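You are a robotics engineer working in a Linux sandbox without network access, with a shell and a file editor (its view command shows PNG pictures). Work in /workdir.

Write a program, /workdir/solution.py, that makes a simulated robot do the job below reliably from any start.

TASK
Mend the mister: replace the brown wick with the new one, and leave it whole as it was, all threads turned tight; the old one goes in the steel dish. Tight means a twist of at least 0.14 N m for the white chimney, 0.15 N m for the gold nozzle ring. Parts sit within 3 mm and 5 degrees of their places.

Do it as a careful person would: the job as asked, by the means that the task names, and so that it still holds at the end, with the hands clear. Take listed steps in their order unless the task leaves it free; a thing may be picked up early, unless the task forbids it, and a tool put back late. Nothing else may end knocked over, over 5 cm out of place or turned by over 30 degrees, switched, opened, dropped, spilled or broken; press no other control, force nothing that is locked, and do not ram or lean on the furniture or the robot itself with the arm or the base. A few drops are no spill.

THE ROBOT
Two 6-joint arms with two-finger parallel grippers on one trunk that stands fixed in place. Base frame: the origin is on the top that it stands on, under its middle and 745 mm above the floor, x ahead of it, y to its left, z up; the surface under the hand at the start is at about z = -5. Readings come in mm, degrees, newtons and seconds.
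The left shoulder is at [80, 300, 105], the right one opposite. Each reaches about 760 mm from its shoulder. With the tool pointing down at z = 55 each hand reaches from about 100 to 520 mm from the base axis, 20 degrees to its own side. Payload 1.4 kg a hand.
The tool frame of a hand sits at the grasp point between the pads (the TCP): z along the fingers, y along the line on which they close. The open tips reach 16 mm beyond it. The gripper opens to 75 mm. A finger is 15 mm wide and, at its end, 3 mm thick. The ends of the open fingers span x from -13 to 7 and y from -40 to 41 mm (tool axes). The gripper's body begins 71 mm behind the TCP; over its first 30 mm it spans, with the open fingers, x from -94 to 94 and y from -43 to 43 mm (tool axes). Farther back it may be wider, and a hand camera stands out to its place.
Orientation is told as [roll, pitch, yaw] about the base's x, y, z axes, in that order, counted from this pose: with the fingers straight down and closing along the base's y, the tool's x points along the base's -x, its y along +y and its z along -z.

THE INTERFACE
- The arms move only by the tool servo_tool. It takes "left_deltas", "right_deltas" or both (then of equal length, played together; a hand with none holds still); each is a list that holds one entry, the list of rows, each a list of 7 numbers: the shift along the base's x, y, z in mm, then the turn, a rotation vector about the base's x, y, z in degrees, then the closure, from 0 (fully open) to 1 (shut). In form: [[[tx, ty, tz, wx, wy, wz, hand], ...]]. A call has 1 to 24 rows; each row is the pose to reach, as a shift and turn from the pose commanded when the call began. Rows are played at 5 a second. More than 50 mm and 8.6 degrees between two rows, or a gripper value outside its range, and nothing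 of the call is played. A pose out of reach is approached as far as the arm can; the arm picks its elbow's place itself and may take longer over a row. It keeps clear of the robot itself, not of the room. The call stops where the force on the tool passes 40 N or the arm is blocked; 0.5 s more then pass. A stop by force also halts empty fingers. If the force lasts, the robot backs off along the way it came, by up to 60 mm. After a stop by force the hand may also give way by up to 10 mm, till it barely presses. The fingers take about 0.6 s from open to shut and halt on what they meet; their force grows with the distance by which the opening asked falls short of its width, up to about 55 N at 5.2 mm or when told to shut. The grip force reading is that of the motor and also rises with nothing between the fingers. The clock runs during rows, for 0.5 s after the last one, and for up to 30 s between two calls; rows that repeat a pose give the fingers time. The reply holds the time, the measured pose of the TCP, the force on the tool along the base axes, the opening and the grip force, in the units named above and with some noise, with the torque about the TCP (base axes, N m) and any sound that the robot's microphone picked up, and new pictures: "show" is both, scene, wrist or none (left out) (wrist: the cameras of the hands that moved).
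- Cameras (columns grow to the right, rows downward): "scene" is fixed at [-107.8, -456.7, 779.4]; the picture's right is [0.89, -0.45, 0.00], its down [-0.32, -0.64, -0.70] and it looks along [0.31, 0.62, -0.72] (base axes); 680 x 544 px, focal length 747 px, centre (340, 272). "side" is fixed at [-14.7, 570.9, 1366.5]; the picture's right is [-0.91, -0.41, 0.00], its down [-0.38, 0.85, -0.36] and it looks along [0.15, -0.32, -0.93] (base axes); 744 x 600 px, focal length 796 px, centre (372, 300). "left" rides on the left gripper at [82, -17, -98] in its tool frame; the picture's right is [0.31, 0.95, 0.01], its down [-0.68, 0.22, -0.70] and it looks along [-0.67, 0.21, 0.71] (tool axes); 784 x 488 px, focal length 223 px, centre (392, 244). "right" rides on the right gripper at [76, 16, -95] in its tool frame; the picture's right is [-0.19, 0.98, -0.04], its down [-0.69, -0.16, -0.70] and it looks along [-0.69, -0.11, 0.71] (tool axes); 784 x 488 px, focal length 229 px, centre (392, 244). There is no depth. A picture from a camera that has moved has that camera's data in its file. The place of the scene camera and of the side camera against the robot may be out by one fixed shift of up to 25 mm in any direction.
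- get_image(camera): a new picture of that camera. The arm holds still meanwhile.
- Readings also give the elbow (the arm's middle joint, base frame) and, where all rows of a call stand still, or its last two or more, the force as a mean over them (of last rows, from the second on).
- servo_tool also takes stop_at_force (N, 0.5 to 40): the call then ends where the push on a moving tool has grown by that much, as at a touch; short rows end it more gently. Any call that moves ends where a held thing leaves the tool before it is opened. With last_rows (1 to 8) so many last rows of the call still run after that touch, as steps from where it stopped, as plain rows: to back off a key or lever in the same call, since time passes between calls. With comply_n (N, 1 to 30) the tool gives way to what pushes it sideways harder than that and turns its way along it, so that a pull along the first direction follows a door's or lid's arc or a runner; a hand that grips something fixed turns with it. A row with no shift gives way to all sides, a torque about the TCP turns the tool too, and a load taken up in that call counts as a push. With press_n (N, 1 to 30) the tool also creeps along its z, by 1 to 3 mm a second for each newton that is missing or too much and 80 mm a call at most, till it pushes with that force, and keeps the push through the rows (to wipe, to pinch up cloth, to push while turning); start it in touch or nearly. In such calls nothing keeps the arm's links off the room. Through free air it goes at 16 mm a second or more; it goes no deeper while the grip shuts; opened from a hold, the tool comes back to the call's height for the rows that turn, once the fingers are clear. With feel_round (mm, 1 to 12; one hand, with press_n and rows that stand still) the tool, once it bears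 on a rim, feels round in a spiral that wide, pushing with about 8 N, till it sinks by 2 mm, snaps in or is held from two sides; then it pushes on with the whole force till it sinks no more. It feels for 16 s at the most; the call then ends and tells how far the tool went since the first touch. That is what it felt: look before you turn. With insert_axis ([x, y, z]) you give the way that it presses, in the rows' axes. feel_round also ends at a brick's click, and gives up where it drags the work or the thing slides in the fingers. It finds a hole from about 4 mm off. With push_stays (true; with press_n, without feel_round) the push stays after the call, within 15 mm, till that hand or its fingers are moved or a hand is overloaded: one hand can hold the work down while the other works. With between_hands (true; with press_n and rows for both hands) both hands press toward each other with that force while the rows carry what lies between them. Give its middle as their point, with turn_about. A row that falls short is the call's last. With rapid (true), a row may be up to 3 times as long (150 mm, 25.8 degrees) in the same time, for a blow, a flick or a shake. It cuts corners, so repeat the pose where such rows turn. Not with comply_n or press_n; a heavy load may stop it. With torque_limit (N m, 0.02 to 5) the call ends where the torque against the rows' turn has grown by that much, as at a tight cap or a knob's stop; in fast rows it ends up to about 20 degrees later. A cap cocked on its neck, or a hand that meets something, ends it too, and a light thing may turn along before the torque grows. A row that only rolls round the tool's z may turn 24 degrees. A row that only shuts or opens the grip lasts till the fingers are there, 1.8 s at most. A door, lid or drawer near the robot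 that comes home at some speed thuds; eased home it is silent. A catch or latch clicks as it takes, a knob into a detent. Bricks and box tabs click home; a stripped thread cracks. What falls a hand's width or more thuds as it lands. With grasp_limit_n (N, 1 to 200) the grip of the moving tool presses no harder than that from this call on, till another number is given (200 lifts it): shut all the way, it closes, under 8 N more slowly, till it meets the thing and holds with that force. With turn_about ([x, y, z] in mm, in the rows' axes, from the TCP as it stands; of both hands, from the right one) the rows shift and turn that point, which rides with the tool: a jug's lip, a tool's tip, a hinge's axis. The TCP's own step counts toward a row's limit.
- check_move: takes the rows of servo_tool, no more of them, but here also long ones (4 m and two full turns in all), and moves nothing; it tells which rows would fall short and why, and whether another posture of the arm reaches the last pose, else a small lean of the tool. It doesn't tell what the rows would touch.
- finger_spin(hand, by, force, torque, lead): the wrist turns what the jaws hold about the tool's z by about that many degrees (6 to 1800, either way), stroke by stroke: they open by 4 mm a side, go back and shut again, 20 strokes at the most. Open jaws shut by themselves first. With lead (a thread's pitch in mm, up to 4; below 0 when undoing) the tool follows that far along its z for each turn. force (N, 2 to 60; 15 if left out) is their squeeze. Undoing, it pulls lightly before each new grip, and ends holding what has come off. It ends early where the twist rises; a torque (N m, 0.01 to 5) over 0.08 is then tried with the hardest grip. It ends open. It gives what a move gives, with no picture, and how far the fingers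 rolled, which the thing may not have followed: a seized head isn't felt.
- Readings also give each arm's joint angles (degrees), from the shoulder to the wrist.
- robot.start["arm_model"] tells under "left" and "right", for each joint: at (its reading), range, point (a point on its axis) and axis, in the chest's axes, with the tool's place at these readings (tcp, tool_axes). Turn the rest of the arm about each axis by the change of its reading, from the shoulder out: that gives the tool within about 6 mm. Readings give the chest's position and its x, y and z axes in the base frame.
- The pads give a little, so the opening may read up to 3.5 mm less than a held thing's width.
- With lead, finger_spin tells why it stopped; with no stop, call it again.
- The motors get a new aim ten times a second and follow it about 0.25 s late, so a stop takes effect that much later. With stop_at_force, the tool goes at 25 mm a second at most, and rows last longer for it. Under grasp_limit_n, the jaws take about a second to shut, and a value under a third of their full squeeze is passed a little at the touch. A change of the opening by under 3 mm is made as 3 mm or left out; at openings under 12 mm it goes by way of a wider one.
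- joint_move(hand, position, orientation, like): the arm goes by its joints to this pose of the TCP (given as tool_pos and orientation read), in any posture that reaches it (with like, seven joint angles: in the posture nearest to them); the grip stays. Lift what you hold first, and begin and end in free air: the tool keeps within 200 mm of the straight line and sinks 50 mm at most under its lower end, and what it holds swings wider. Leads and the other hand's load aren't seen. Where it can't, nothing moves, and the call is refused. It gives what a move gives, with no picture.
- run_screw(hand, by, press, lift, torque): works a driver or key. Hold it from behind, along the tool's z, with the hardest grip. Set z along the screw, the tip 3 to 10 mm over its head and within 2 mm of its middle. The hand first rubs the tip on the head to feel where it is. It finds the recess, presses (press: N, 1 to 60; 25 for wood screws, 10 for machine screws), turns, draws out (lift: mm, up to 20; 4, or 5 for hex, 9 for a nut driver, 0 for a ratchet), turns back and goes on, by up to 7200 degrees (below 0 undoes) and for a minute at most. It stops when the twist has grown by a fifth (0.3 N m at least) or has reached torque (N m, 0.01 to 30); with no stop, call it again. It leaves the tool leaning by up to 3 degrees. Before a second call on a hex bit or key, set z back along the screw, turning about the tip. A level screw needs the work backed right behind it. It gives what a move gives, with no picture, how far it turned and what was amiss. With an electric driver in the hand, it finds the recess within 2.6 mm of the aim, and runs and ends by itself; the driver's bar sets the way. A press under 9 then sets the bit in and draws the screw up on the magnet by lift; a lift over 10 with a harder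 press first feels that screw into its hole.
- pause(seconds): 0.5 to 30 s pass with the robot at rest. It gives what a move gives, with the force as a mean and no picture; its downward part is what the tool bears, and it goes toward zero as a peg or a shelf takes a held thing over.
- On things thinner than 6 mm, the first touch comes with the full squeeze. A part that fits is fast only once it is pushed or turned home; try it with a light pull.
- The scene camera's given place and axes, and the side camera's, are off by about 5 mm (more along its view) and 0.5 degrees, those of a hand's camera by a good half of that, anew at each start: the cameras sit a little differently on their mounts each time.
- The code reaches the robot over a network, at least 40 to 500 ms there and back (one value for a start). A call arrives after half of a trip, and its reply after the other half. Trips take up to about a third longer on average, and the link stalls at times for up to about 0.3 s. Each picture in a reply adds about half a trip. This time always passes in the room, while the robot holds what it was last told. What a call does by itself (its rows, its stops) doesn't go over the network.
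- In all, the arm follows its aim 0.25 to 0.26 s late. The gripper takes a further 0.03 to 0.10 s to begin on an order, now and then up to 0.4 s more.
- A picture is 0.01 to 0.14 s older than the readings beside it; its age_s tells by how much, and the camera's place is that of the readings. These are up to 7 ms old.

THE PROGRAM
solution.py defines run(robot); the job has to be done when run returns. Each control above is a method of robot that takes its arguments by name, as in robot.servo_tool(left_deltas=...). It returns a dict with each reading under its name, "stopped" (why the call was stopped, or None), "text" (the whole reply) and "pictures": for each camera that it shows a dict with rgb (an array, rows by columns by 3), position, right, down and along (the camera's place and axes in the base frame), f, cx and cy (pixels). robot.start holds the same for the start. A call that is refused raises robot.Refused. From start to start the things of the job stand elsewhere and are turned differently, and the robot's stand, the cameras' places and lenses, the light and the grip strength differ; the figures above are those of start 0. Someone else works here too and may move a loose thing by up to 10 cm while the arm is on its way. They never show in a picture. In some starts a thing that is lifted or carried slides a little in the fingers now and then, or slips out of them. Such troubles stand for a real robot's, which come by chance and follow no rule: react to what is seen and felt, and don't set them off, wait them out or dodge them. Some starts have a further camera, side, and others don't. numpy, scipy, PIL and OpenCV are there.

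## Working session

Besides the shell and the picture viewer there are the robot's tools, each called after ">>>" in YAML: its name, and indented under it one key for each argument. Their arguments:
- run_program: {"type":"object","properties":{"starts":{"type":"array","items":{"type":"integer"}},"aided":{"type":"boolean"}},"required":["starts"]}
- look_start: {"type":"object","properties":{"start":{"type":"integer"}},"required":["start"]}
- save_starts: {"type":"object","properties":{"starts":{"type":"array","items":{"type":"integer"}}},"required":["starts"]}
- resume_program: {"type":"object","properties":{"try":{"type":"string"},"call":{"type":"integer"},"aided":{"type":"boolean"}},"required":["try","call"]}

Start 0 reads:
clock: 0.0
left_tool_pos: [399.5, 296.4, 130.1]
left_orientation: [-0.5, -0.5, 0.5]
left_ft_force: [0.0, -0.4, -1.1]
left_ft_torque: [0.02, 0.0, -0.03]
left_width: 74.9
left_finger_force: 0.0
left_joint angles: [0.3, 24.7, 0.0, 73.2, 81.6, 89.5, 0.8]
left_elbow: [189.9, 299.0, 344.8]
right_tool_pos: [399.4, -297.6, 130.8]
right_orientation: [0.4, -0.5, 0.6]
right_ft_force: [0.1, 1.2, 0.5]
right_ft_torque: [-0.01, -0.01, -0.02]
right_width: 74.9
right_finger_force: 0.1
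right_joint angles: [0.2, 24.8, 0.0, 72.8, 81.9, 89.6, -0.4]
right_elbow: [190.9, -299.2, 345.0]
chest position: [0.1, 0.1, 104.9]
chest axes: [[1.0, 0.0, 0.0], [0.0, 1.0, 0.0], [0.0, 0.0, 1.0]]
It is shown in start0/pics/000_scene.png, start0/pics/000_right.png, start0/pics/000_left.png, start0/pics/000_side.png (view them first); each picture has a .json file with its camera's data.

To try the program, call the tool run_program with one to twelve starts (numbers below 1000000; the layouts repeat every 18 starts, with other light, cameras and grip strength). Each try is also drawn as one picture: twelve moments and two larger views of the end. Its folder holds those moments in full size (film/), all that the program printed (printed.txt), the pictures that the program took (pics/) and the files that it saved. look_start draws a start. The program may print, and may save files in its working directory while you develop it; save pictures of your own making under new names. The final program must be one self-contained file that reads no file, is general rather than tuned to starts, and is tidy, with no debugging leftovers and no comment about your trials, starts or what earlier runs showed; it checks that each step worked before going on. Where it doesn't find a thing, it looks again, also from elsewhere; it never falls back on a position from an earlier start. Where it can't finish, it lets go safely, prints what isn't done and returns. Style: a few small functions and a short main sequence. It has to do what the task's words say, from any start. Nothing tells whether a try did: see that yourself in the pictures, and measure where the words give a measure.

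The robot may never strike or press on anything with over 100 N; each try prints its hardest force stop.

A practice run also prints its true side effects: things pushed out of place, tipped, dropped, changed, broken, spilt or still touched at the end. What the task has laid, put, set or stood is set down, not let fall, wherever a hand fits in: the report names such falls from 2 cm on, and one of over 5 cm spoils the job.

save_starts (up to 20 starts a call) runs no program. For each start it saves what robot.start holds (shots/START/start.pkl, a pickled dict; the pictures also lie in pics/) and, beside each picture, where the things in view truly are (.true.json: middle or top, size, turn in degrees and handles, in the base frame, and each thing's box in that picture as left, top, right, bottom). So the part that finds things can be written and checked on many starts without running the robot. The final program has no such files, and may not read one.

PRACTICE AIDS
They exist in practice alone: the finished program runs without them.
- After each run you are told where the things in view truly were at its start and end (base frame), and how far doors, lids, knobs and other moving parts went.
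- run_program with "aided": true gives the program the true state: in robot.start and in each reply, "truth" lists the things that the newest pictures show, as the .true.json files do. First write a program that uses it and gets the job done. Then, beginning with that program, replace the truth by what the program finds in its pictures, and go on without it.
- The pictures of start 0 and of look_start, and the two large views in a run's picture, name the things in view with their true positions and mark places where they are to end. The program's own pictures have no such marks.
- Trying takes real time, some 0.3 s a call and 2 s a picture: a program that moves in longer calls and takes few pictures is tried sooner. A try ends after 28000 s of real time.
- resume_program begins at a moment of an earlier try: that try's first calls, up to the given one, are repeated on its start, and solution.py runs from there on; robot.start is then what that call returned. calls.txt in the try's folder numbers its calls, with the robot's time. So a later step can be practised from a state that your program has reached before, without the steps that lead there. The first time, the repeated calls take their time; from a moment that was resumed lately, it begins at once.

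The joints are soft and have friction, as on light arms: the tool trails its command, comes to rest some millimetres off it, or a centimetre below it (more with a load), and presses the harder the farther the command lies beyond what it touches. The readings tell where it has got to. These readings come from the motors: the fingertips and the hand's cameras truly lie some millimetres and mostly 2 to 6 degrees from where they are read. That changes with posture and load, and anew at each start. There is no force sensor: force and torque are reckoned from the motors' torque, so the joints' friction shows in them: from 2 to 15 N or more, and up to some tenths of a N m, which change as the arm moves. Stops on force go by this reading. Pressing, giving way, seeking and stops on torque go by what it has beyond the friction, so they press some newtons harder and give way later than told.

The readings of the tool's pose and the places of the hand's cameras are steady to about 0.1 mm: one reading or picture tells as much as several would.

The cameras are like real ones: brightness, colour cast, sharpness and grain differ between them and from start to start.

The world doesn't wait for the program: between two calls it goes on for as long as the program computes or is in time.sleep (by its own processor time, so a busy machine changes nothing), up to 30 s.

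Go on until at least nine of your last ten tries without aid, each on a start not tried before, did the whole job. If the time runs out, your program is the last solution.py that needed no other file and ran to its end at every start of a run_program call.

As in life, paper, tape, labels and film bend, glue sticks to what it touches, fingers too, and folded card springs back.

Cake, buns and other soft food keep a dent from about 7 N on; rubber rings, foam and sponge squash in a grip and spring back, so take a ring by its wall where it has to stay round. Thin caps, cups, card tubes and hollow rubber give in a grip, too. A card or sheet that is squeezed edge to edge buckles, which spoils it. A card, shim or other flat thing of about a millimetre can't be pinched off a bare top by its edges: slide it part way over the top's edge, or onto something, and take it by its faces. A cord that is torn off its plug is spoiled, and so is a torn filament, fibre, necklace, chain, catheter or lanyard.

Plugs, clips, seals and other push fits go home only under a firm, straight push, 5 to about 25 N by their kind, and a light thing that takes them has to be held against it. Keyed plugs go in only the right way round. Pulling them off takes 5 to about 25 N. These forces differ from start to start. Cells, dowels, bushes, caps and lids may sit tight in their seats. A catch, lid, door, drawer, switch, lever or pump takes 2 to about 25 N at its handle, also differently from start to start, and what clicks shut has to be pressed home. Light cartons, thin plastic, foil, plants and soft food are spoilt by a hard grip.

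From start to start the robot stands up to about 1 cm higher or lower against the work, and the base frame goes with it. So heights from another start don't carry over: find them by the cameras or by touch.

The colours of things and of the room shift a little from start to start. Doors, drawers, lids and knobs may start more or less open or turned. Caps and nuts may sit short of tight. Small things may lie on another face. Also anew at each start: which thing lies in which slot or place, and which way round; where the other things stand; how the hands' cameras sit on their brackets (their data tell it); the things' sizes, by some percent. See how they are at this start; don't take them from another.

```bash
cd /workdir; ls -laR . | head -50; cat start0/pics/*.json; nproc; python3 -V; pip list 2>/dev/null
```

```text
.:
total 16
drwxr-xr-x  4 agent agent 4096 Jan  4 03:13 .
drwxr-xr-x 22 root  root  4096 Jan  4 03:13 ..
drwxr-xr-x  2 agent agent 4096 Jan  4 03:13 pics
drwxr-xr-x  3 agent agent 4096 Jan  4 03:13 start0

./pics:
total 8
drwxr-xr-x 2 agent agent 4096 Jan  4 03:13 .
drwxr-xr-x 4 agent agent 4096 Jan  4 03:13 ..

./start0:
total 12
drwxr-xr-x 3 agent agent 4096 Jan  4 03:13 .
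drwxr-xr-x 4 agent agent 4096 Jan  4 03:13 ..
drwxr-xr-x 2 agent agent 4096 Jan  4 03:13 pics

./start0/pics:
total 1928
drwxr-xr-x 2 agent agent   4096 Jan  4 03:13 .
drwxr-xr-x 3 agent agent   4096 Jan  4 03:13 ..
-rw-r--r-- 1 agent agent    195 Jan  1  1970 000_left.json
-rw-r--r-- 1 agent agent 444893 Jan  1  1970 000_left.png
-rw-r--r-- 1 agent agent    197 Jan  1  1970 000_right.json
-rw-r--r-- 1 agent agent 376847 Jan  1  1970 000_right.png
-rw-r--r-- 1 agent agent    196 Jan  1  1970 000_scene.json
-rw-r--r-- 1 agent agent 512426 Jan  1  1970 000_scene.png
-rw-r--r-- 1 agent agent    197 Jan  1  1970 000_side.json
-rw-r--r-- 1 agent agent 605598 Jan  1  1970 000_side.png
{"position": [316.9, 279.8, 226.7], "right": [-0.3156, 0.9488, -0.0165], "down": [0.669, 0.2348, 0.7052], "along": [0.6729, 0.2115, -0.7088], "f": 222.9, "cx": 392.0, "cy": 244.0, "age_s": 0.026}{"position": [323.8, -282.2, 225.9], "right": [0.1772, 0.9832, 0.0443], "down": [0.6902, -0.1563, 0.7066], "along": [0.7016, -0.0947, -0.7063], "f": 229.1, "cx": 392.0, "cy": 244.0, "age_s": 0.039}{"position": [-107.8, -456.7, 779.4], "right": [0.8946, -0.4469, 0.0], "down": [-0.3204, -0.6415, -0.697], "along": [0.3115, 0.6235, -0.7171], "f": 747.3, "cx": 340.0, "cy": 272.0, "age_s": 0.056}{"position": [-14.7, 570.9, 1366.5], "right": [-0.9114, -0.4115, 0.0], "down": [-0.3846, 0.8518, -0.3556], "along": [0.1463, -0.3241, -0.9346], "f": 796.1, "cx": 372.0, "cy": 300.0, "age_s": 0.089}2
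Python 3.13.15
```

View /workdir/start0/pics/000_scene.png

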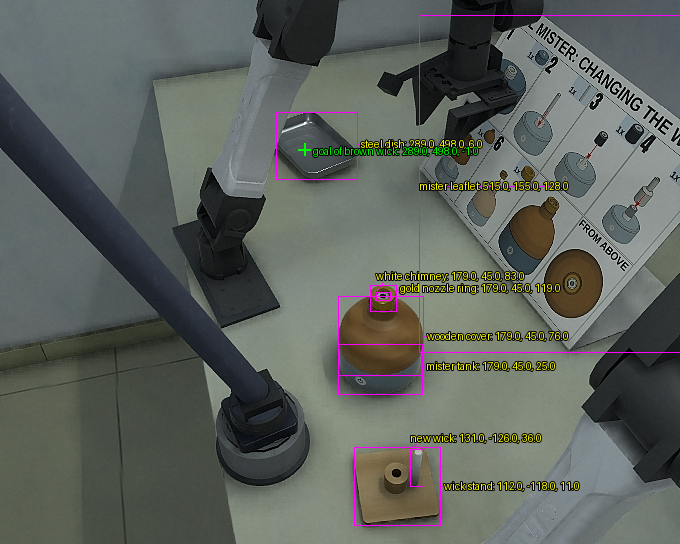

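View /workdir/start0/pics/000_right.png

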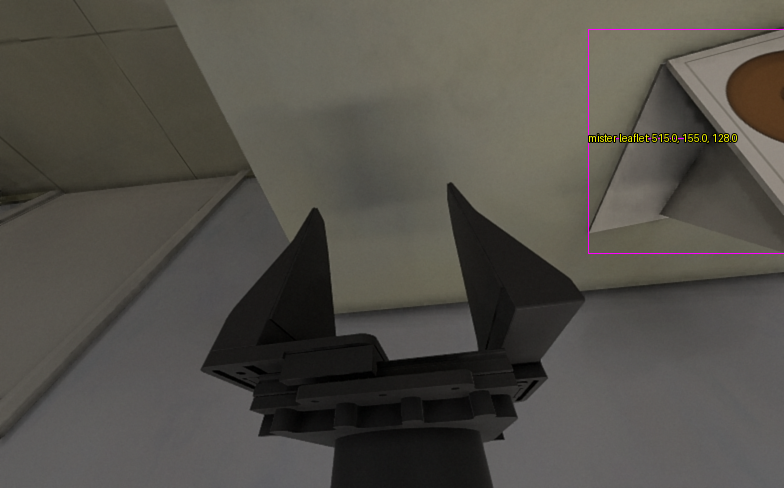

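View /workdir/start0/pics/000_left.png

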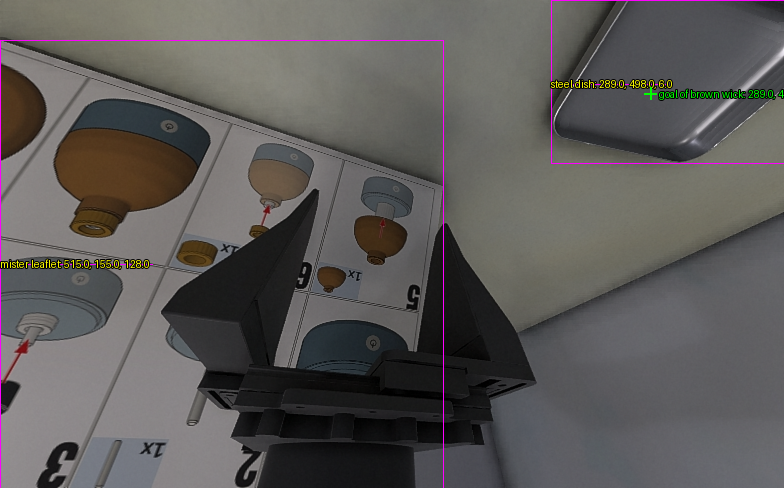

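View /workdir/start0/pics/000_side.png

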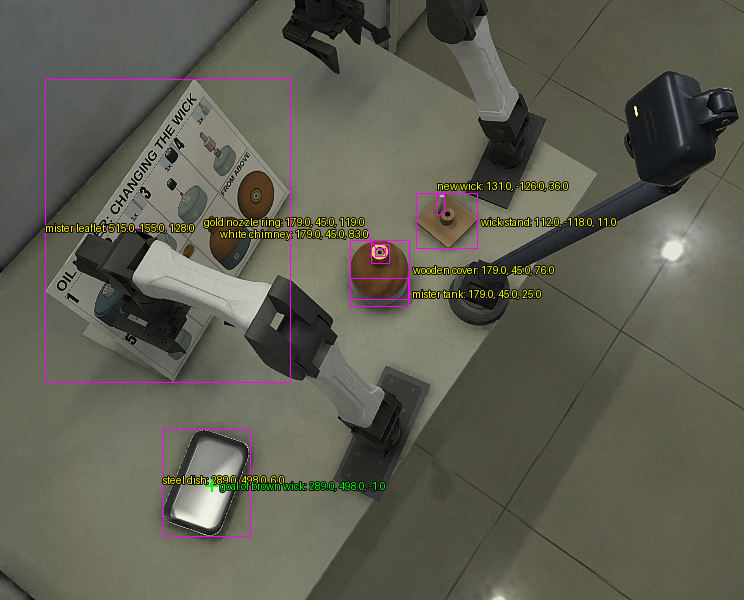

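>>> save_starts:
  starts: [0,1,2,3,4,5,6,7,8,9,10,11,12,13,14,15,16,17]

```text
shots/0: start.pkl, pics/000_scene.true.json, pics/000_right.true.json, pics/000_left.true.json, pics/000_side.true.json
shots/1: start.pkl, pics/000_scene.true.json, pics/000_right.true.json, pics/000_left.true.json, pics/000_side.true.json
shots/2: start.pkl, pics/000_scene.true.json, pics/000_right.true.json, pics/000_left.true.json, pics/000_side.true.json
shots/3: start.pkl, pics/000_scene.true.json, pics/000_right.true.json, pics/000_left.true.json, pics/000_side.true.json
shots/4: start.pkl, pics/000_scene.true.json, pics/000_right.true.json, pics/000_left.true.json, pics/000_side.true.json
shots/5: start.pkl, pics/000_scene.true.json, pics/000_right.true.json, pics/000_left.true.json, pics/000_side.true.json
shots/6: start.pkl, pics/000_scene.true.json, pics/000_right.true.json, pics/000_left.true.json, pics/000_side.true.json
shots/7: start.pkl, pics/000_scene.true.json, pics/000_right.true.json, pics/000_left.true.json, pics/000_side.true.json
shots/8: start.pkl, pics/000_scene.true.json, pics/000_right.true.json, pics/000_left.true.json, pics/000_side.true.json
shots/9: start.pkl, pics/000_scene.true.json, pics/000_right.true.json, pics/000_left.true.json, pics/000_side.true.json
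shots/10: start.pkl, pics/000_scene.true.json, pics/000_right.true.json, pics/000_left.true.json, pics/000_side.true.json
shots/11: start.pkl, pics/000_scene.true.json, pics/000_right.true.json, pics/000_left.true.json, pics/000_side.true.json
shots/12: start.pkl, pics/000_scene.true.json, pics/000_right.true.json, pics/000_left.true.json, pics/000_side.true.json
shots/13: start.pkl, pics/000_scene.true.json, pics/000_right.true.json, pics/000_left.true.json, pics/000_side.true.json
shots/14: start.pkl, pics/000_scene.true.json, pics/000_right.true.json, pics/000_left.true.json, pics/000_side.true.json
shots/15: start.pkl, pics/000_scene.true.json, pics/000_right.true.json, pics/000_left.true.json, pics/000_side.true.json
shots/16: start.pkl, pics/000_scene.true.json, pics/000_right.true.json, pics/000_left.true.json, pics/000_side.true.json
shots/17: start.pkl, pics/000_scene.true.json, pics/000_right.true.json, pics/000_left.true.json, pics/000_side.true.json
```

```bash
cd /workdir; ls -R shots | head -40; cat shots/0/pics/*scene.true.json; python3 -c "
import pickle
d=pickle.load(open('shots/0/start.pkl','rb'))
for k,v in d.items():
    if k!='pictures': print(k, v)
"
```

```text
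shots:
0
1
10
11
12
13
14
15
16
17
2
3
4
5
6
7
8
9

shots/0:
pics
start.pkl

shots/0/pics:
000_left.json
000_left.png
000_left.true.json
000_right.json
000_right.png
000_right.true.json
000_scene.json
000_scene.png
000_scene.true.json
000_side.json
000_side.png
000_side.true.json

shots/1:
pics
{"time_s": 0.0, "things": [{"name": "mister tank", "centre": [179.0, 45.0, 25.0], "size": [105.0, 105.0, 60.0], "yaw": -55.0, "tilt": 0, "foot_top_z": [-5.0, 55.0], "box": [338, 344, 422, 394]}, {"name": "new wick", "centre": [131.0, -126.0, 36.0], "size": [9.0, 9.0, 66.0], "yaw": 101.0, "tilt": 0, "foot_top_z": [3.0, 69.0], "box": [410, 449, 423, 486]}, {"name": "wooden cover", "centre": [179.0, 45.0, 76.0], "size": [105.0, 105.0, 73.0], "yaw": -55.0, "tilt": 0, "foot_top_z": [39.0, 112.0], "box": [338, 296, 423, 375]}, {"name": "white chimney", "centre": [179.0, 45.0, 83.0], "size": [38.0, 38.0, 78.0], "yaw": -55.0, "tilt": 0, "foot_top_z": [44.0, 122.0], "box": [376, 292, 390, 300]}, {"name": "gold nozzle ring", "centre": [179.0, 45.0, 119.0], "size": [30.0, 29.0, 13.0], "yaw": -55.0, "tilt": 0, "foot_top_z": [112.0, 126.0], "box": [370, 285, 396, 311]}, {"name": "mist dish", "top": [289.0, 498.0, -1.0], "size": [143.0, 88.0], "yaw": -84.0}, {"name": "mister leaflet", "centre": [515.0, 155.0, 128.0], "size": [420.0, 193.0, 265.0], "yaw": -93.0, "tilt": 0, "foot_top_z": [-5.0, 260.0], "box": [419, 15, 680, 352]}, {"name": "steel dish", "centre": [289.0, 498.0, 6.0], "size": [160.0, 103.0, 21.0], "yaw": -84.0, "tilt": 0, "foot_top_z": [-5.0, 16.0], "box": [276, 112, 357, 179]}, {"name": "wick stand", "centre": [112.0, -118.0, 11.0], "size": [85.0, 85.0, 31.0], "yaw": -109.0, "tilt": 0, "foot_top_z": [-5.0, 26.0], "box": [354, 447, 440, 525]}]}stopped None
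text clock: 0.0
left_tool_pos: [399.5, 296.4, 130.1]
left_orientation: [-0.5, -0.5, 0.5]
left_ft_force: [0.0, -0.4, -1.1]
left_ft_torque: [0.02, 0.0, -0.03]
left_width: 74.9
left_finger_force: 0.0
left_joint angles: [0.3, 24.7, 0.0, 73.2, 81.6, 89.5, 0.8]
left_elbow: [189.9, 299.0, 344.8]
right_tool_pos: [399.4, -297.6, 130.8]
right_orientation: [0.4, -0.5, 0.6]
right_ft_force: [0.1, 1.2, 0.5]
right_ft_torque: [-0.01, -0.01, -0.02]
right_width: 74.9
right_finger_force: 0.1
right_joint angles: [0.2, 24.8, 0.0, 72.8, 81.9, 89.6, -0.4]
right_elbow: [190.9, -299.2, 345.0]
chest position: [0.1, 0.1, 104.9]
chest axes: [[1.0, 0.0, 0.0], [0.0, 1.0, 0.0], [0.0, 0.0, 1.0]]
clock 0.0
left_tool_pos [399.5, 296.4, 130.1]
left_orientation [-0.5, -0.5, 0.5]
left_ft_force [0.0, -0.4, -1.1]
left_ft_torque [0.02, 0.0, -0.03]
left_width 74.9
left_finger_force 0.0
left_joint angles [0.3, 24.7, 0.0, 73.2, 81.6, 89.5, 0.8]
left_elbow [189.9, 299.0, 344.8]
right_tool_pos [399.4, -297.6, 130.8]
right_orientation [0.4, -0.5, 0.6]
right_ft_force [0.1, 1.2, 0.5]
right_ft_torque [-0.01, -0.01, -0.02]
right_width 74.9
right_finger_force 0.1
right_joint angles [0.2, 24.8, 0.0, 72.8, 81.9, 89.6, -0.4]
right_elbow [190.9, -299.2, 345.0]
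chest position [0.1, 0.1, 104.9]
chest axes [[1.0, 0.0, 0.0], [0.0, 1.0, 0.0], [0.0, 0.0, 1.0]]
arm_model {'left': {'at': [0.28, 24.72, 0.01, 73.15, 81.6, 89.54, 0.79], 'range': [[-148.0, 173.0], [-88.0, 118.0], [0.0, 0.0], [2.0, 175.0], [-88.0, 88.0], [2.0, 178.0], [-118.0, 118.0]], 'point': [[60.0, 300.0, -40.9], [80.0, 299.9, 0.0], [80.0, 299.9, 0.0], [190.4, 299.3, 239.8], [441.3, 298.1, 265.7], [481.5, 298.0, 192.1], [442.3, 297.9, 156.4]], 'axis': [[0.0, 0.0, -1.0], [0.0048, 1.0, 0.0], [0.0, 0.0, 0.0], [0.0048, 1.0, 0.0], [0.0048, 1.0, 0.0], [0.9999, -0.0048, 0.0091], [-0.0091, 0.0081, 0.9999]], 'slides': [False, False, False, False, False, False, False], 'tcp': [399.5, 296.4, 25.0], 'tool_axes': [[-0.9999, -0.0089, -0.009], [-0.0088, 0.9999, -0.0081], [0.0091, -0.0081, -0.9999]]}, 'right': {'at': [0.21, 24.85, 0.0, 72.77, 81.9, 89.56, -0.36], 'range': [[-148.0, 173.0], [-88.0, 118.0], [0.0, 0.0], [2.0, 175.0], [-88.0, 88.0], [2.0, 178.0], [-118.0, 118.0]], 'point': [[60.0, -300.0, -40.9], [80.0, -299.9, 0.0], [80.0, -299.9, 0.0], [190.9, -299.5, 239.6], [441.7, -298.6, 266.6], [481.8, -298.4, 192.9], [442.6, -298.3, 157.3]], 'axis': [[0.0, 0.0, 1.0], [-0.0037, 1.0, 0.0], [0.0, 0.0, 0.0], [-0.0037, 1.0, 0.0], [-0.0037, 1.0, 0.0], [-1.0, -0.0037, -0.0084], [0.0083, 0.0077, -0.9999]], 'slides': [False, False, False, False, False, False, False], 'tcp': [399.7, -297.7, 25.9], 'tool_axes': [[-0.9999, -0.01, -0.0084], [-0.01, 0.9999, 0.0076], [0.0083, 0.0077, -0.9999]]}}
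```

```bash
cd /workdir; cat > montage.py <<'E'
import sys
from PIL import Image, ImageDraw
def montage(files,out,cols,scale=1.0,labels=None):
    ims=[Image.open(f).convert('RGB') if isinstance(f,str) else f for f in files]
    w=max(i.width for i in ims);h=max(i.height for i in ims)
    w=int(w*scale);h=int(h*scale)
    rows=(len(ims)+cols-1)//cols
    M=Image.new('RGB',(w*cols,h*rows))
    for k,i in enumerate(ims):
        i=i.resize((int(i.width*scale),int(i.height*scale)),Image.LANCZOS)
        d=ImageDraw.Draw(i); d.text((3,3),str(labels[k] if labels else k),fill=(255,255,0))
        M.paste(i,((k%cols)*w,(k//cols)*h))
    M.save(out)
E
python3 -c "
from montage import *
montage([f'shots/{i}/pics/000_scene.png' for i in range(9)],'m1.png',3,0.9,list(range(9)))
montage([f'shots/{i}/pics/000_scene.png' for i in range(9,18)],'m2.png',3,0.9,list(range(9,18)))
import json,glob
for i in range(18):
    T={}
    for f in glob.glob(f'shots/{i}/pics/*.true.json'):
        for t in json.load(open(f))['things']: T[t['name']]=t
    print(i, json.load(open(f'shots/{i}/pics/000_scene.json'))['position'])
    for n,t in T.items(): print('    ',n,t.get('centre',t.get('top')),t['size'],t['yaw'],t.get('foot_top_z'))
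" > layouts.txt; grep -E "^[0-9]|tank|new wick|stand|steel|leaflet" layouts.txt
```

```text
0 [-107.8, -456.7, 779.4]
     mister tank [179.0, 45.0, 25.0] [105.0, 105.0, 60.0] -55.0 [-5.0, 55.0]
     new wick [131.0, -126.0, 36.0] [9.0, 9.0, 66.0] 101.0 [3.0, 69.0]
     mister leaflet [515.0, 155.0, 128.0] [420.0, 193.0, 265.0] -93.0 [-5.0, 260.0]
     steel dish [289.0, 498.0, 6.0] [160.0, 103.0, 21.0] -84.0 [-5.0, 16.0]
     wick stand [112.0, -118.0, 11.0] [85.0, 85.0, 31.0] -109.0 [-5.0, 26.0]
1 [-230.3, -241.5, 666.8]
     mister tank [295.0, 314.0, 31.0] [121.0, 121.0, 69.0] -177.0 [-4.0, 65.0]
     new wick [-22.0, 198.0, 44.0] [11.0, 11.0, 75.0] 163.0 [6.0, 81.0]
     mister leaflet [351.0, -59.0, 129.0] [420.0, 193.0, 265.0] -151.0 [-4.0, 262.0]
     steel dish [574.0, 295.0, 7.0] [144.0, 119.0, 21.0] -151.0 [-4.0, 18.0]
2 [-1096.1, 304.9, 1503.7]
     mister tank [339.0, 163.0, 28.0] [110.0, 110.0, 63.0] -130.0 [-4.0, 59.0]
     new wick [207.0, 206.0, 39.0] [10.0, 10.0, 69.0] -117.0 [5.0, 74.0]
     mister leaflet [459.0, -159.0, 129.0] [420.0, 193.0, 265.0] 175.0 [-4.0, 262.0]
     wick stand [180.0, 214.0, 12.0] [88.0, 88.0, 32.0] -143.0 [-4.0, 29.0]
     steel dish [746.0, 62.0, 7.0] [145.0, 108.0, 22.0] 162.0 [-4.0, 19.0]
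3 [-372.8, -465.0, 625.2]
     mister tank [202.0, 157.0, 32.0] [119.0, 119.0, 68.0] -68.0 [-2.0, 67.0]
     new wick [151.0, -194.0, 45.0] [11.0, 11.0, 75.0] 158.0 [8.0, 83.0]
     mister leaflet [431.0, 157.0, 131.0] [420.0, 193.0, 265.0] -92.0 [-2.0, 264.0]
     steel dish [171.0, 442.0, 10.0] [162.0, 106.0, 23.0] -81.0 [-2.0, 21.0]
     wick stand [170.0, -186.0, 16.0] [96.0, 96.0, 35.0] -79.0 [-2.0, 34.0]
4 [-592.3, -447.5, 997.1]
     mister tank [140.0, -49.0, 30.0] [114.0, 114.0, 65.0] -86.0 [-2.0, 63.0]
     new wick [213.0, -210.0, 43.0] [10.0, 10.0, 71.0] -36.0 [7.0, 78.0]
     mister leaflet [487.0, 91.0, 130.0] [420.0, 193.0, 265.0] -101.0 [-2.0, 263.0]
     wick stand [198.0, -227.0, 15.0] [92.0, 92.0, 34.0] -95.0 [-2.0, 32.0]
     steel dish [184.0, 400.0, 8.0] [154.0, 111.0, 21.0] -99.0 [-2.0, 19.0]
5 [-71.0, 36.7, 620.4]
     mister tank [375.0, 241.0, 31.0] [109.0, 109.0, 63.0] 149.0 [0.0, 62.0]
     new wick [162.0, 167.0, 43.0] [10.0, 10.0, 68.0] -164.0 [9.0, 77.0]
     mister leaflet [454.0, -116.0, 133.0] [420.0, 193.0, 265.0] 174.0 [0.0, 265.0]
     wick stand [150.0, 150.0, 16.0] [88.0, 88.0, 32.0] -160.0 [0.0, 32.0]
     steel dish [735.0, 180.0, 11.0] [152.0, 104.0, 22.0] 171.0 [0.0, 22.0]
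6 [-499.4, -227.8, 1140.3]
     mister tank [152.0, 42.0, 27.0] [113.0, 113.0, 65.0] -130.0 [-6.0, 59.0]
     new wick [36.0, -112.0, 39.0] [10.0, 10.0, 71.0] -177.0 [3.0, 74.0]
     steel dish [249.0, 414.0, 5.0] [140.0, 106.0, 22.0] -106.0 [-6.0, 16.0]
     mister leaflet [472.0, 64.0, 127.0] [420.0, 193.0, 265.0] -113.0 [-6.0, 260.0]
     wick stand [50.0, -127.0, 11.0] [91.0, 91.0, 33.0] -86.0 [-6.0, 28.0]
7 [657.6, 737.8, 809.5]
     mister tank [349.0, 330.0, 31.0] [111.0, 111.0, 64.0] 177.0 [-1.0, 63.0]
     new wick [137.0, 166.0, 43.0] [10.0, 10.0, 70.0] -106.0 [8.0, 78.0]
     mister leaflet [479.0, -58.0, 132.0] [420.0, 193.0, 265.0] -155.0 [-1.0, 264.0]
     steel dish [647.0, 317.0, 10.0] [153.0, 106.0, 21.0] -179.0 [-1.0, 20.0]
     wick stand [132.0, 148.0, 15.0] [90.0, 90.0, 33.0] -135.0 [-1.0, 32.0]
8 [-94.8, -557.6, 674.0]
     mister tank [112.0, 81.0, 28.0] [111.0, 111.0, 63.0] -130.0 [-4.0, 59.0]
     new wick [-39.0, -88.0, 39.0] [10.0, 10.0, 69.0] 15.0 [5.0, 74.0]
     steel dish [211.0, 494.0, 7.0] [159.0, 117.0, 21.0] -133.0 [-4.0, 17.0]
     mister leaflet [314.0, 3.0, 129.0] [420.0, 193.0, 265.0] -117.0 [-4.0, 261.0]
     wick stand [-43.0, -111.0, 12.0] [89.0, 89.0, 33.0] -106.0 [-4.0, 29.0]
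9 [285.9, -382.8, 914.9]
     mister tank [186.0, 173.0, 27.0] [120.0, 120.0, 69.0] -41.0 [-8.0, 61.0]
     new wick [103.0, -129.0, 40.0] [11.0, 11.0, 75.0] -66.0 [2.0, 77.0]
     mister leaflet [485.0, 108.0, 125.0] [420.0, 193.0, 265.0] -116.0 [-8.0, 258.0]
     steel dish [214.0, 432.0, 4.0] [150.0, 116.0, 23.0] -144.0 [-8.0, 16.0]
     wick stand [121.0, -152.0, 10.0] [97.0, 97.0, 35.0] -100.0 [-8.0, 28.0]
10 [-561.6, 492.5, 699.6]
     mister tank [167.0, 155.0, 32.0] [118.0, 118.0, 67.0] -57.0 [-1.0, 66.0]
     new wick [116.0, -103.0, 45.0] [11.0, 11.0, 74.0] 119.0 [8.0, 82.0]
     steel dish [27.0, 507.0, 10.0] [148.0, 107.0, 22.0] -69.0 [-1.0, 20.0]
     mister leaflet [400.0, 233.0, 131.0] [420.0, 193.0, 265.0] -66.0 [-1.0, 264.0]
     wick stand [124.0, -121.0, 16.0] [95.0, 95.0, 35.0] -84.0 [-1.0, 33.0]
11 [-639.4, 349.4, 799.0]
     mister tank [193.0, 202.0, 27.0] [111.0, 111.0, 63.0] -145.0 [-4.0, 59.0]
     new wick [26.0, 136.0, 39.0] [10.0, 10.0, 69.0] -176.0 [5.0, 74.0]
     mister leaflet [376.0, -90.0, 128.0] [420.0, 193.0, 265.0] -176.0 [-4.0, 261.0]
     steel dish [628.0, 164.0, 6.0] [148.0, 103.0, 21.0] -169.0 [-4.0, 16.0]
     wick stand [11.0, 118.0, 12.0] [89.0, 89.0, 33.0] -160.0 [-4.0, 28.0]
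12 [-293.5, -338.7, 863.6]
     mister tank [145.0, 75.0, 30.0] [109.0, 109.0, 62.0] -155.0 [-1.0, 61.0]
     new wick [89.0, -102.0, 41.0] [10.0, 10.0, 68.0] 114.0 [7.0, 75.0]
     mister leaflet [450.0, 201.0, 131.0] [420.0, 193.0, 265.0] -97.0 [-1.0, 264.0]
     steel dish [168.0, 553.0, 9.0] [146.0, 108.0, 21.0] -57.0 [-1.0, 20.0]
     wick stand [105.0, -120.0, 15.0] [87.0, 87.0, 32.0] -81.0 [-1.0, 31.0]
13 [-272.3, -511.6, 688.1]
     mister tank [180.0, 86.0, 27.0] [110.0, 110.0, 63.0] -54.0 [-4.0, 59.0]
     new wick [145.0, -54.0, 39.0] [10.0, 10.0, 69.0] -46.0 [5.0, 73.0]
     mister leaflet [447.0, 242.0, 129.0] [420.0, 193.0, 265.0] -99.0 [-4.0, 261.0]
     steel dish [144.0, 475.0, 6.0] [153.0, 114.0, 21.0] -70.0 [-4.0, 17.0]
     wick stand [166.0, -74.0, 12.0] [88.0, 88.0, 32.0] -73.0 [-4.0, 28.0]
14 [550.0, 257.5, 891.6]
     mister tank [220.0, -111.0, 24.0] [110.0, 110.0, 63.0] -90.0 [-7.0, 56.0]
     new wick [144.0, -484.0, 36.0] [10.0, 10.0, 69.0] 102.0 [2.0, 71.0]
     mister leaflet [464.0, -226.0, 126.0] [420.0, 193.0, 265.0] -85.0 [-7.0, 258.0]
     wick stand [125.0, -478.0, 9.0] [88.0, 88.0, 32.0] -74.0 [-7.0, 25.0]
     steel dish [157.0, 130.0, 3.0] [151.0, 118.0, 21.0] -78.0 [-7.0, 14.0]
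15 [-406.5, -755.7, 804.8]
     mister tank [148.0, 77.0, 22.0] [109.0, 109.0, 63.0] -60.0 [-9.0, 53.0]
     new wick [127.0, -95.0, 34.0] [10.0, 10.0, 68.0] 147.0 [-1.0, 68.0]
     mister leaflet [526.0, 121.0, 123.0] [420.0, 193.0, 265.0] -98.0 [-9.0, 256.0]
     steel dish [280.0, 475.0, 1.0] [157.0, 109.0, 21.0] -100.0 [-9.0, 11.0]
     wick stand [147.0, -110.0, 7.0] [88.0, 88.0, 32.0] -76.0 [-9.0, 23.0]
16 [-318.1, -547.2, 1142.7]
     mister tank [163.0, 147.0, 28.0] [117.0, 117.0, 67.0] -57.0 [-5.0, 61.0]
     new wick [57.0, -114.0, 40.0] [10.0, 10.0, 73.0] 45.0 [4.0, 77.0]
     mister leaflet [455.0, 118.0, 127.0] [420.0, 193.0, 265.0] -98.0 [-5.0, 260.0]
     steel dish [177.0, 518.0, 5.0] [143.0, 103.0, 21.0] -90.0 [-5.0, 16.0]
     wick stand [72.0, -127.0, 12.0] [94.0, 94.0, 34.0] -94.0 [-5.0, 29.0]
17 [454.3, 296.5, 951.3]
     mister tank [170.0, -44.0, 27.0] [116.0, 116.0, 66.0] 74.0 [-6.0, 60.0]
     new wick [52.0, 119.0, 40.0] [10.0, 10.0, 73.0] 101.0 [3.0, 76.0]
     steel dish [192.0, -467.0, 5.0] [160.0, 119.0, 22.0] 76.0 [-6.0, 16.0]
     wick stand [52.0, 119.0, 11.0] [93.0, 93.0, 34.0] 97.0 [-6.0, 28.0]
```

View /workdir/m1.png

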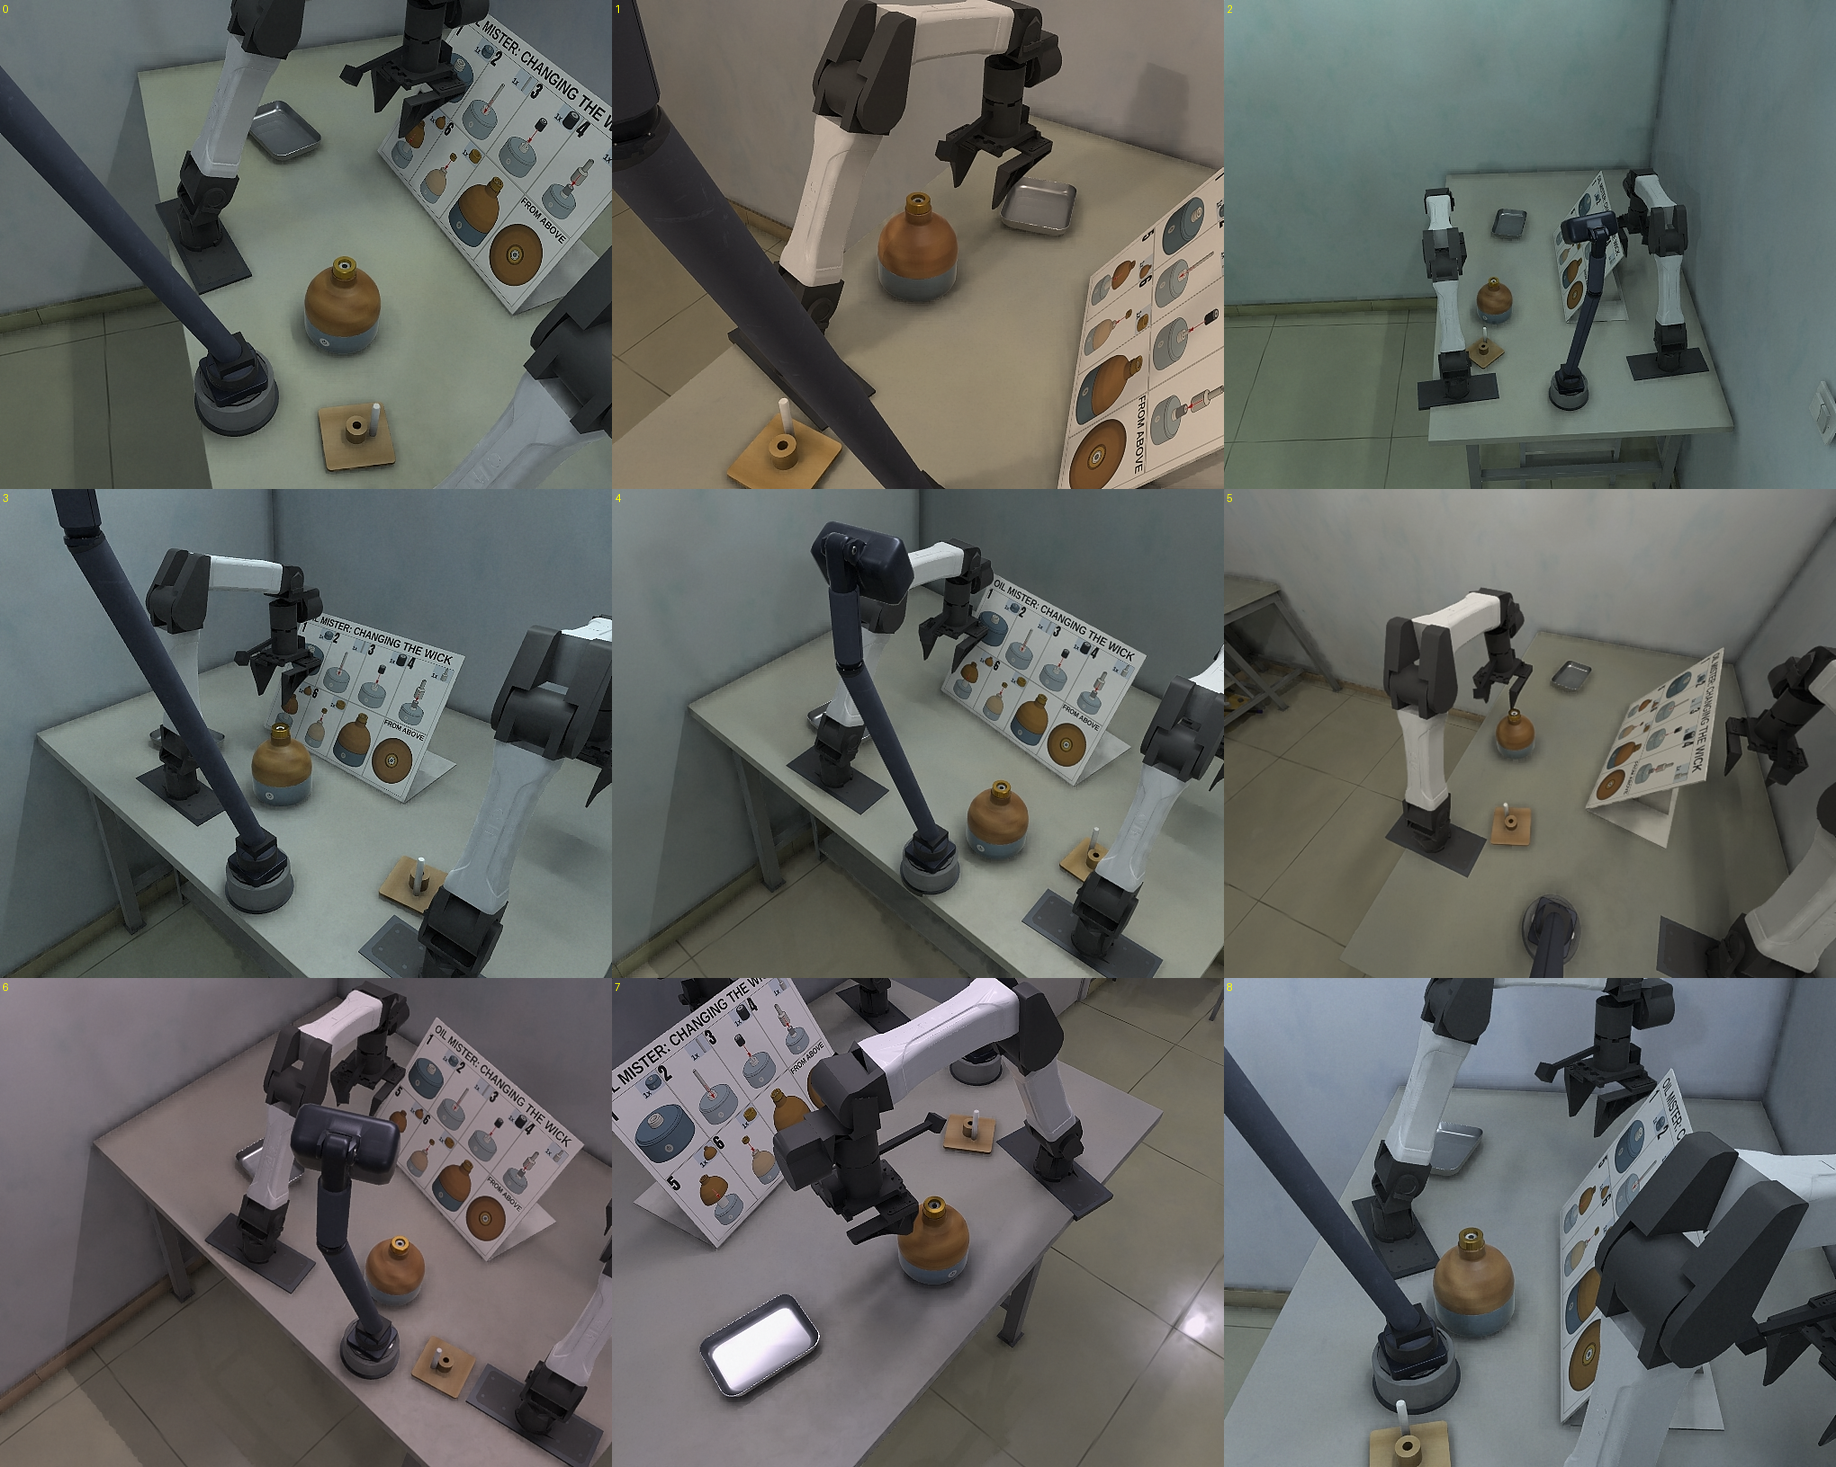

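View /workdir/m2.png

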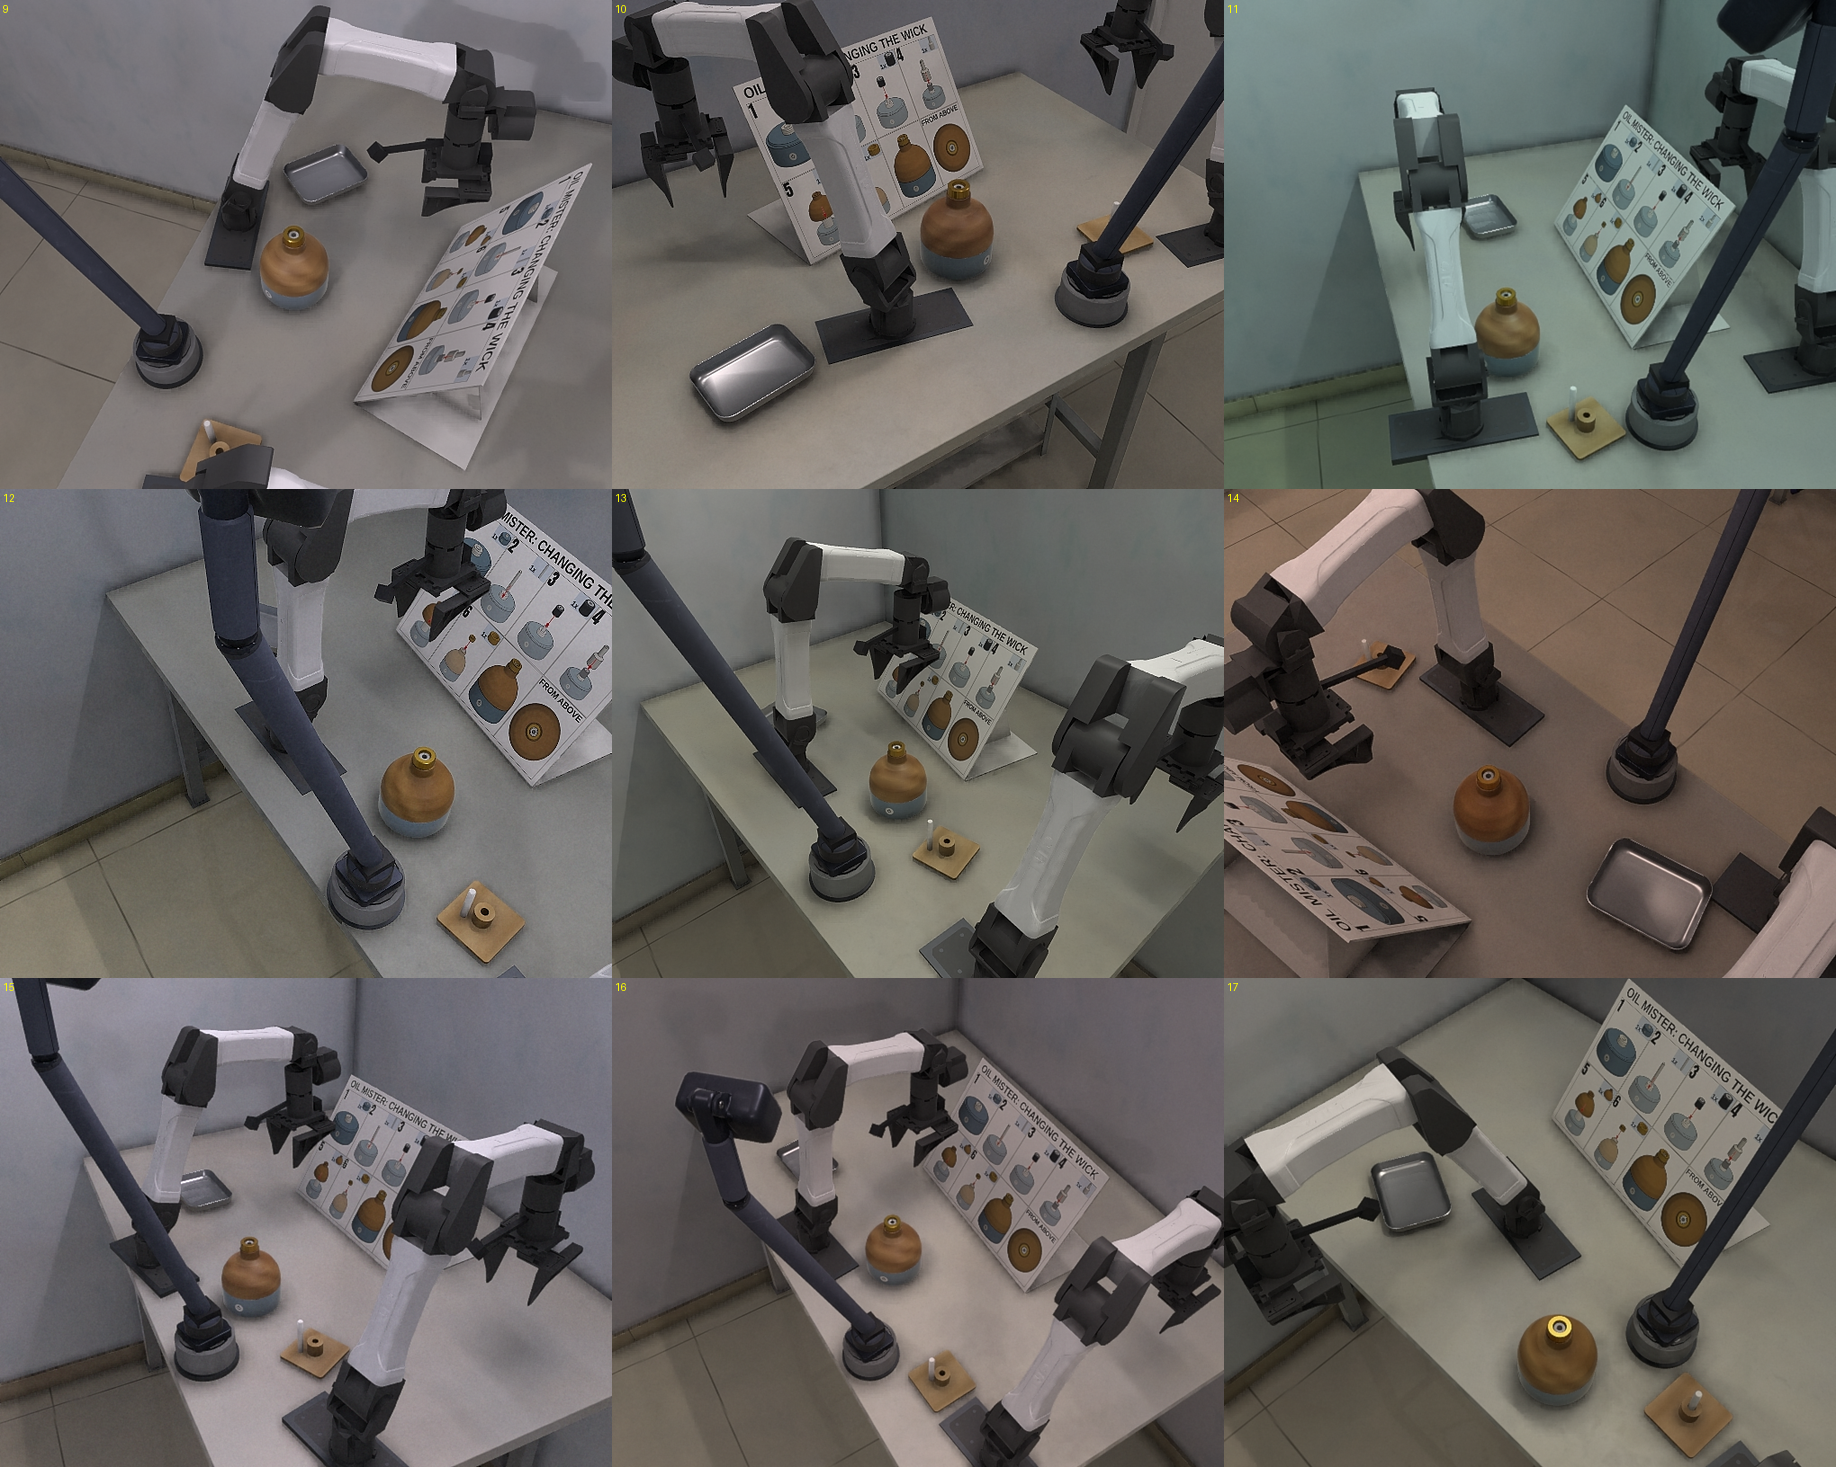

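```bash
cd /workdir; python3 -c "
from montage import *
import glob
montage([f'shots/{i}/pics/000_left.png' for i in range(18)],'m1.png',4,0.6,list(range(18)))
fs=sorted(glob.glob('shots/*/pics/000_side.png'),key=lambda s:int(s.split('/')[1]))
montage(fs,'m2.png',4,0.66,[f.split('/')[1] for f in fs])
a=Image.open('shots/7/pics/000_scene.png').crop((0,0,280,300)).resize((1120,1200),Image.LANCZOS)
b=Image.open('shots/17/pics/000_scene.png').crop((360,0,680,320)).resize((1200,1200),Image.LANCZOS)
montage([a,b],'m3.png',2,0.8)
"
```

```text
(no output)
```

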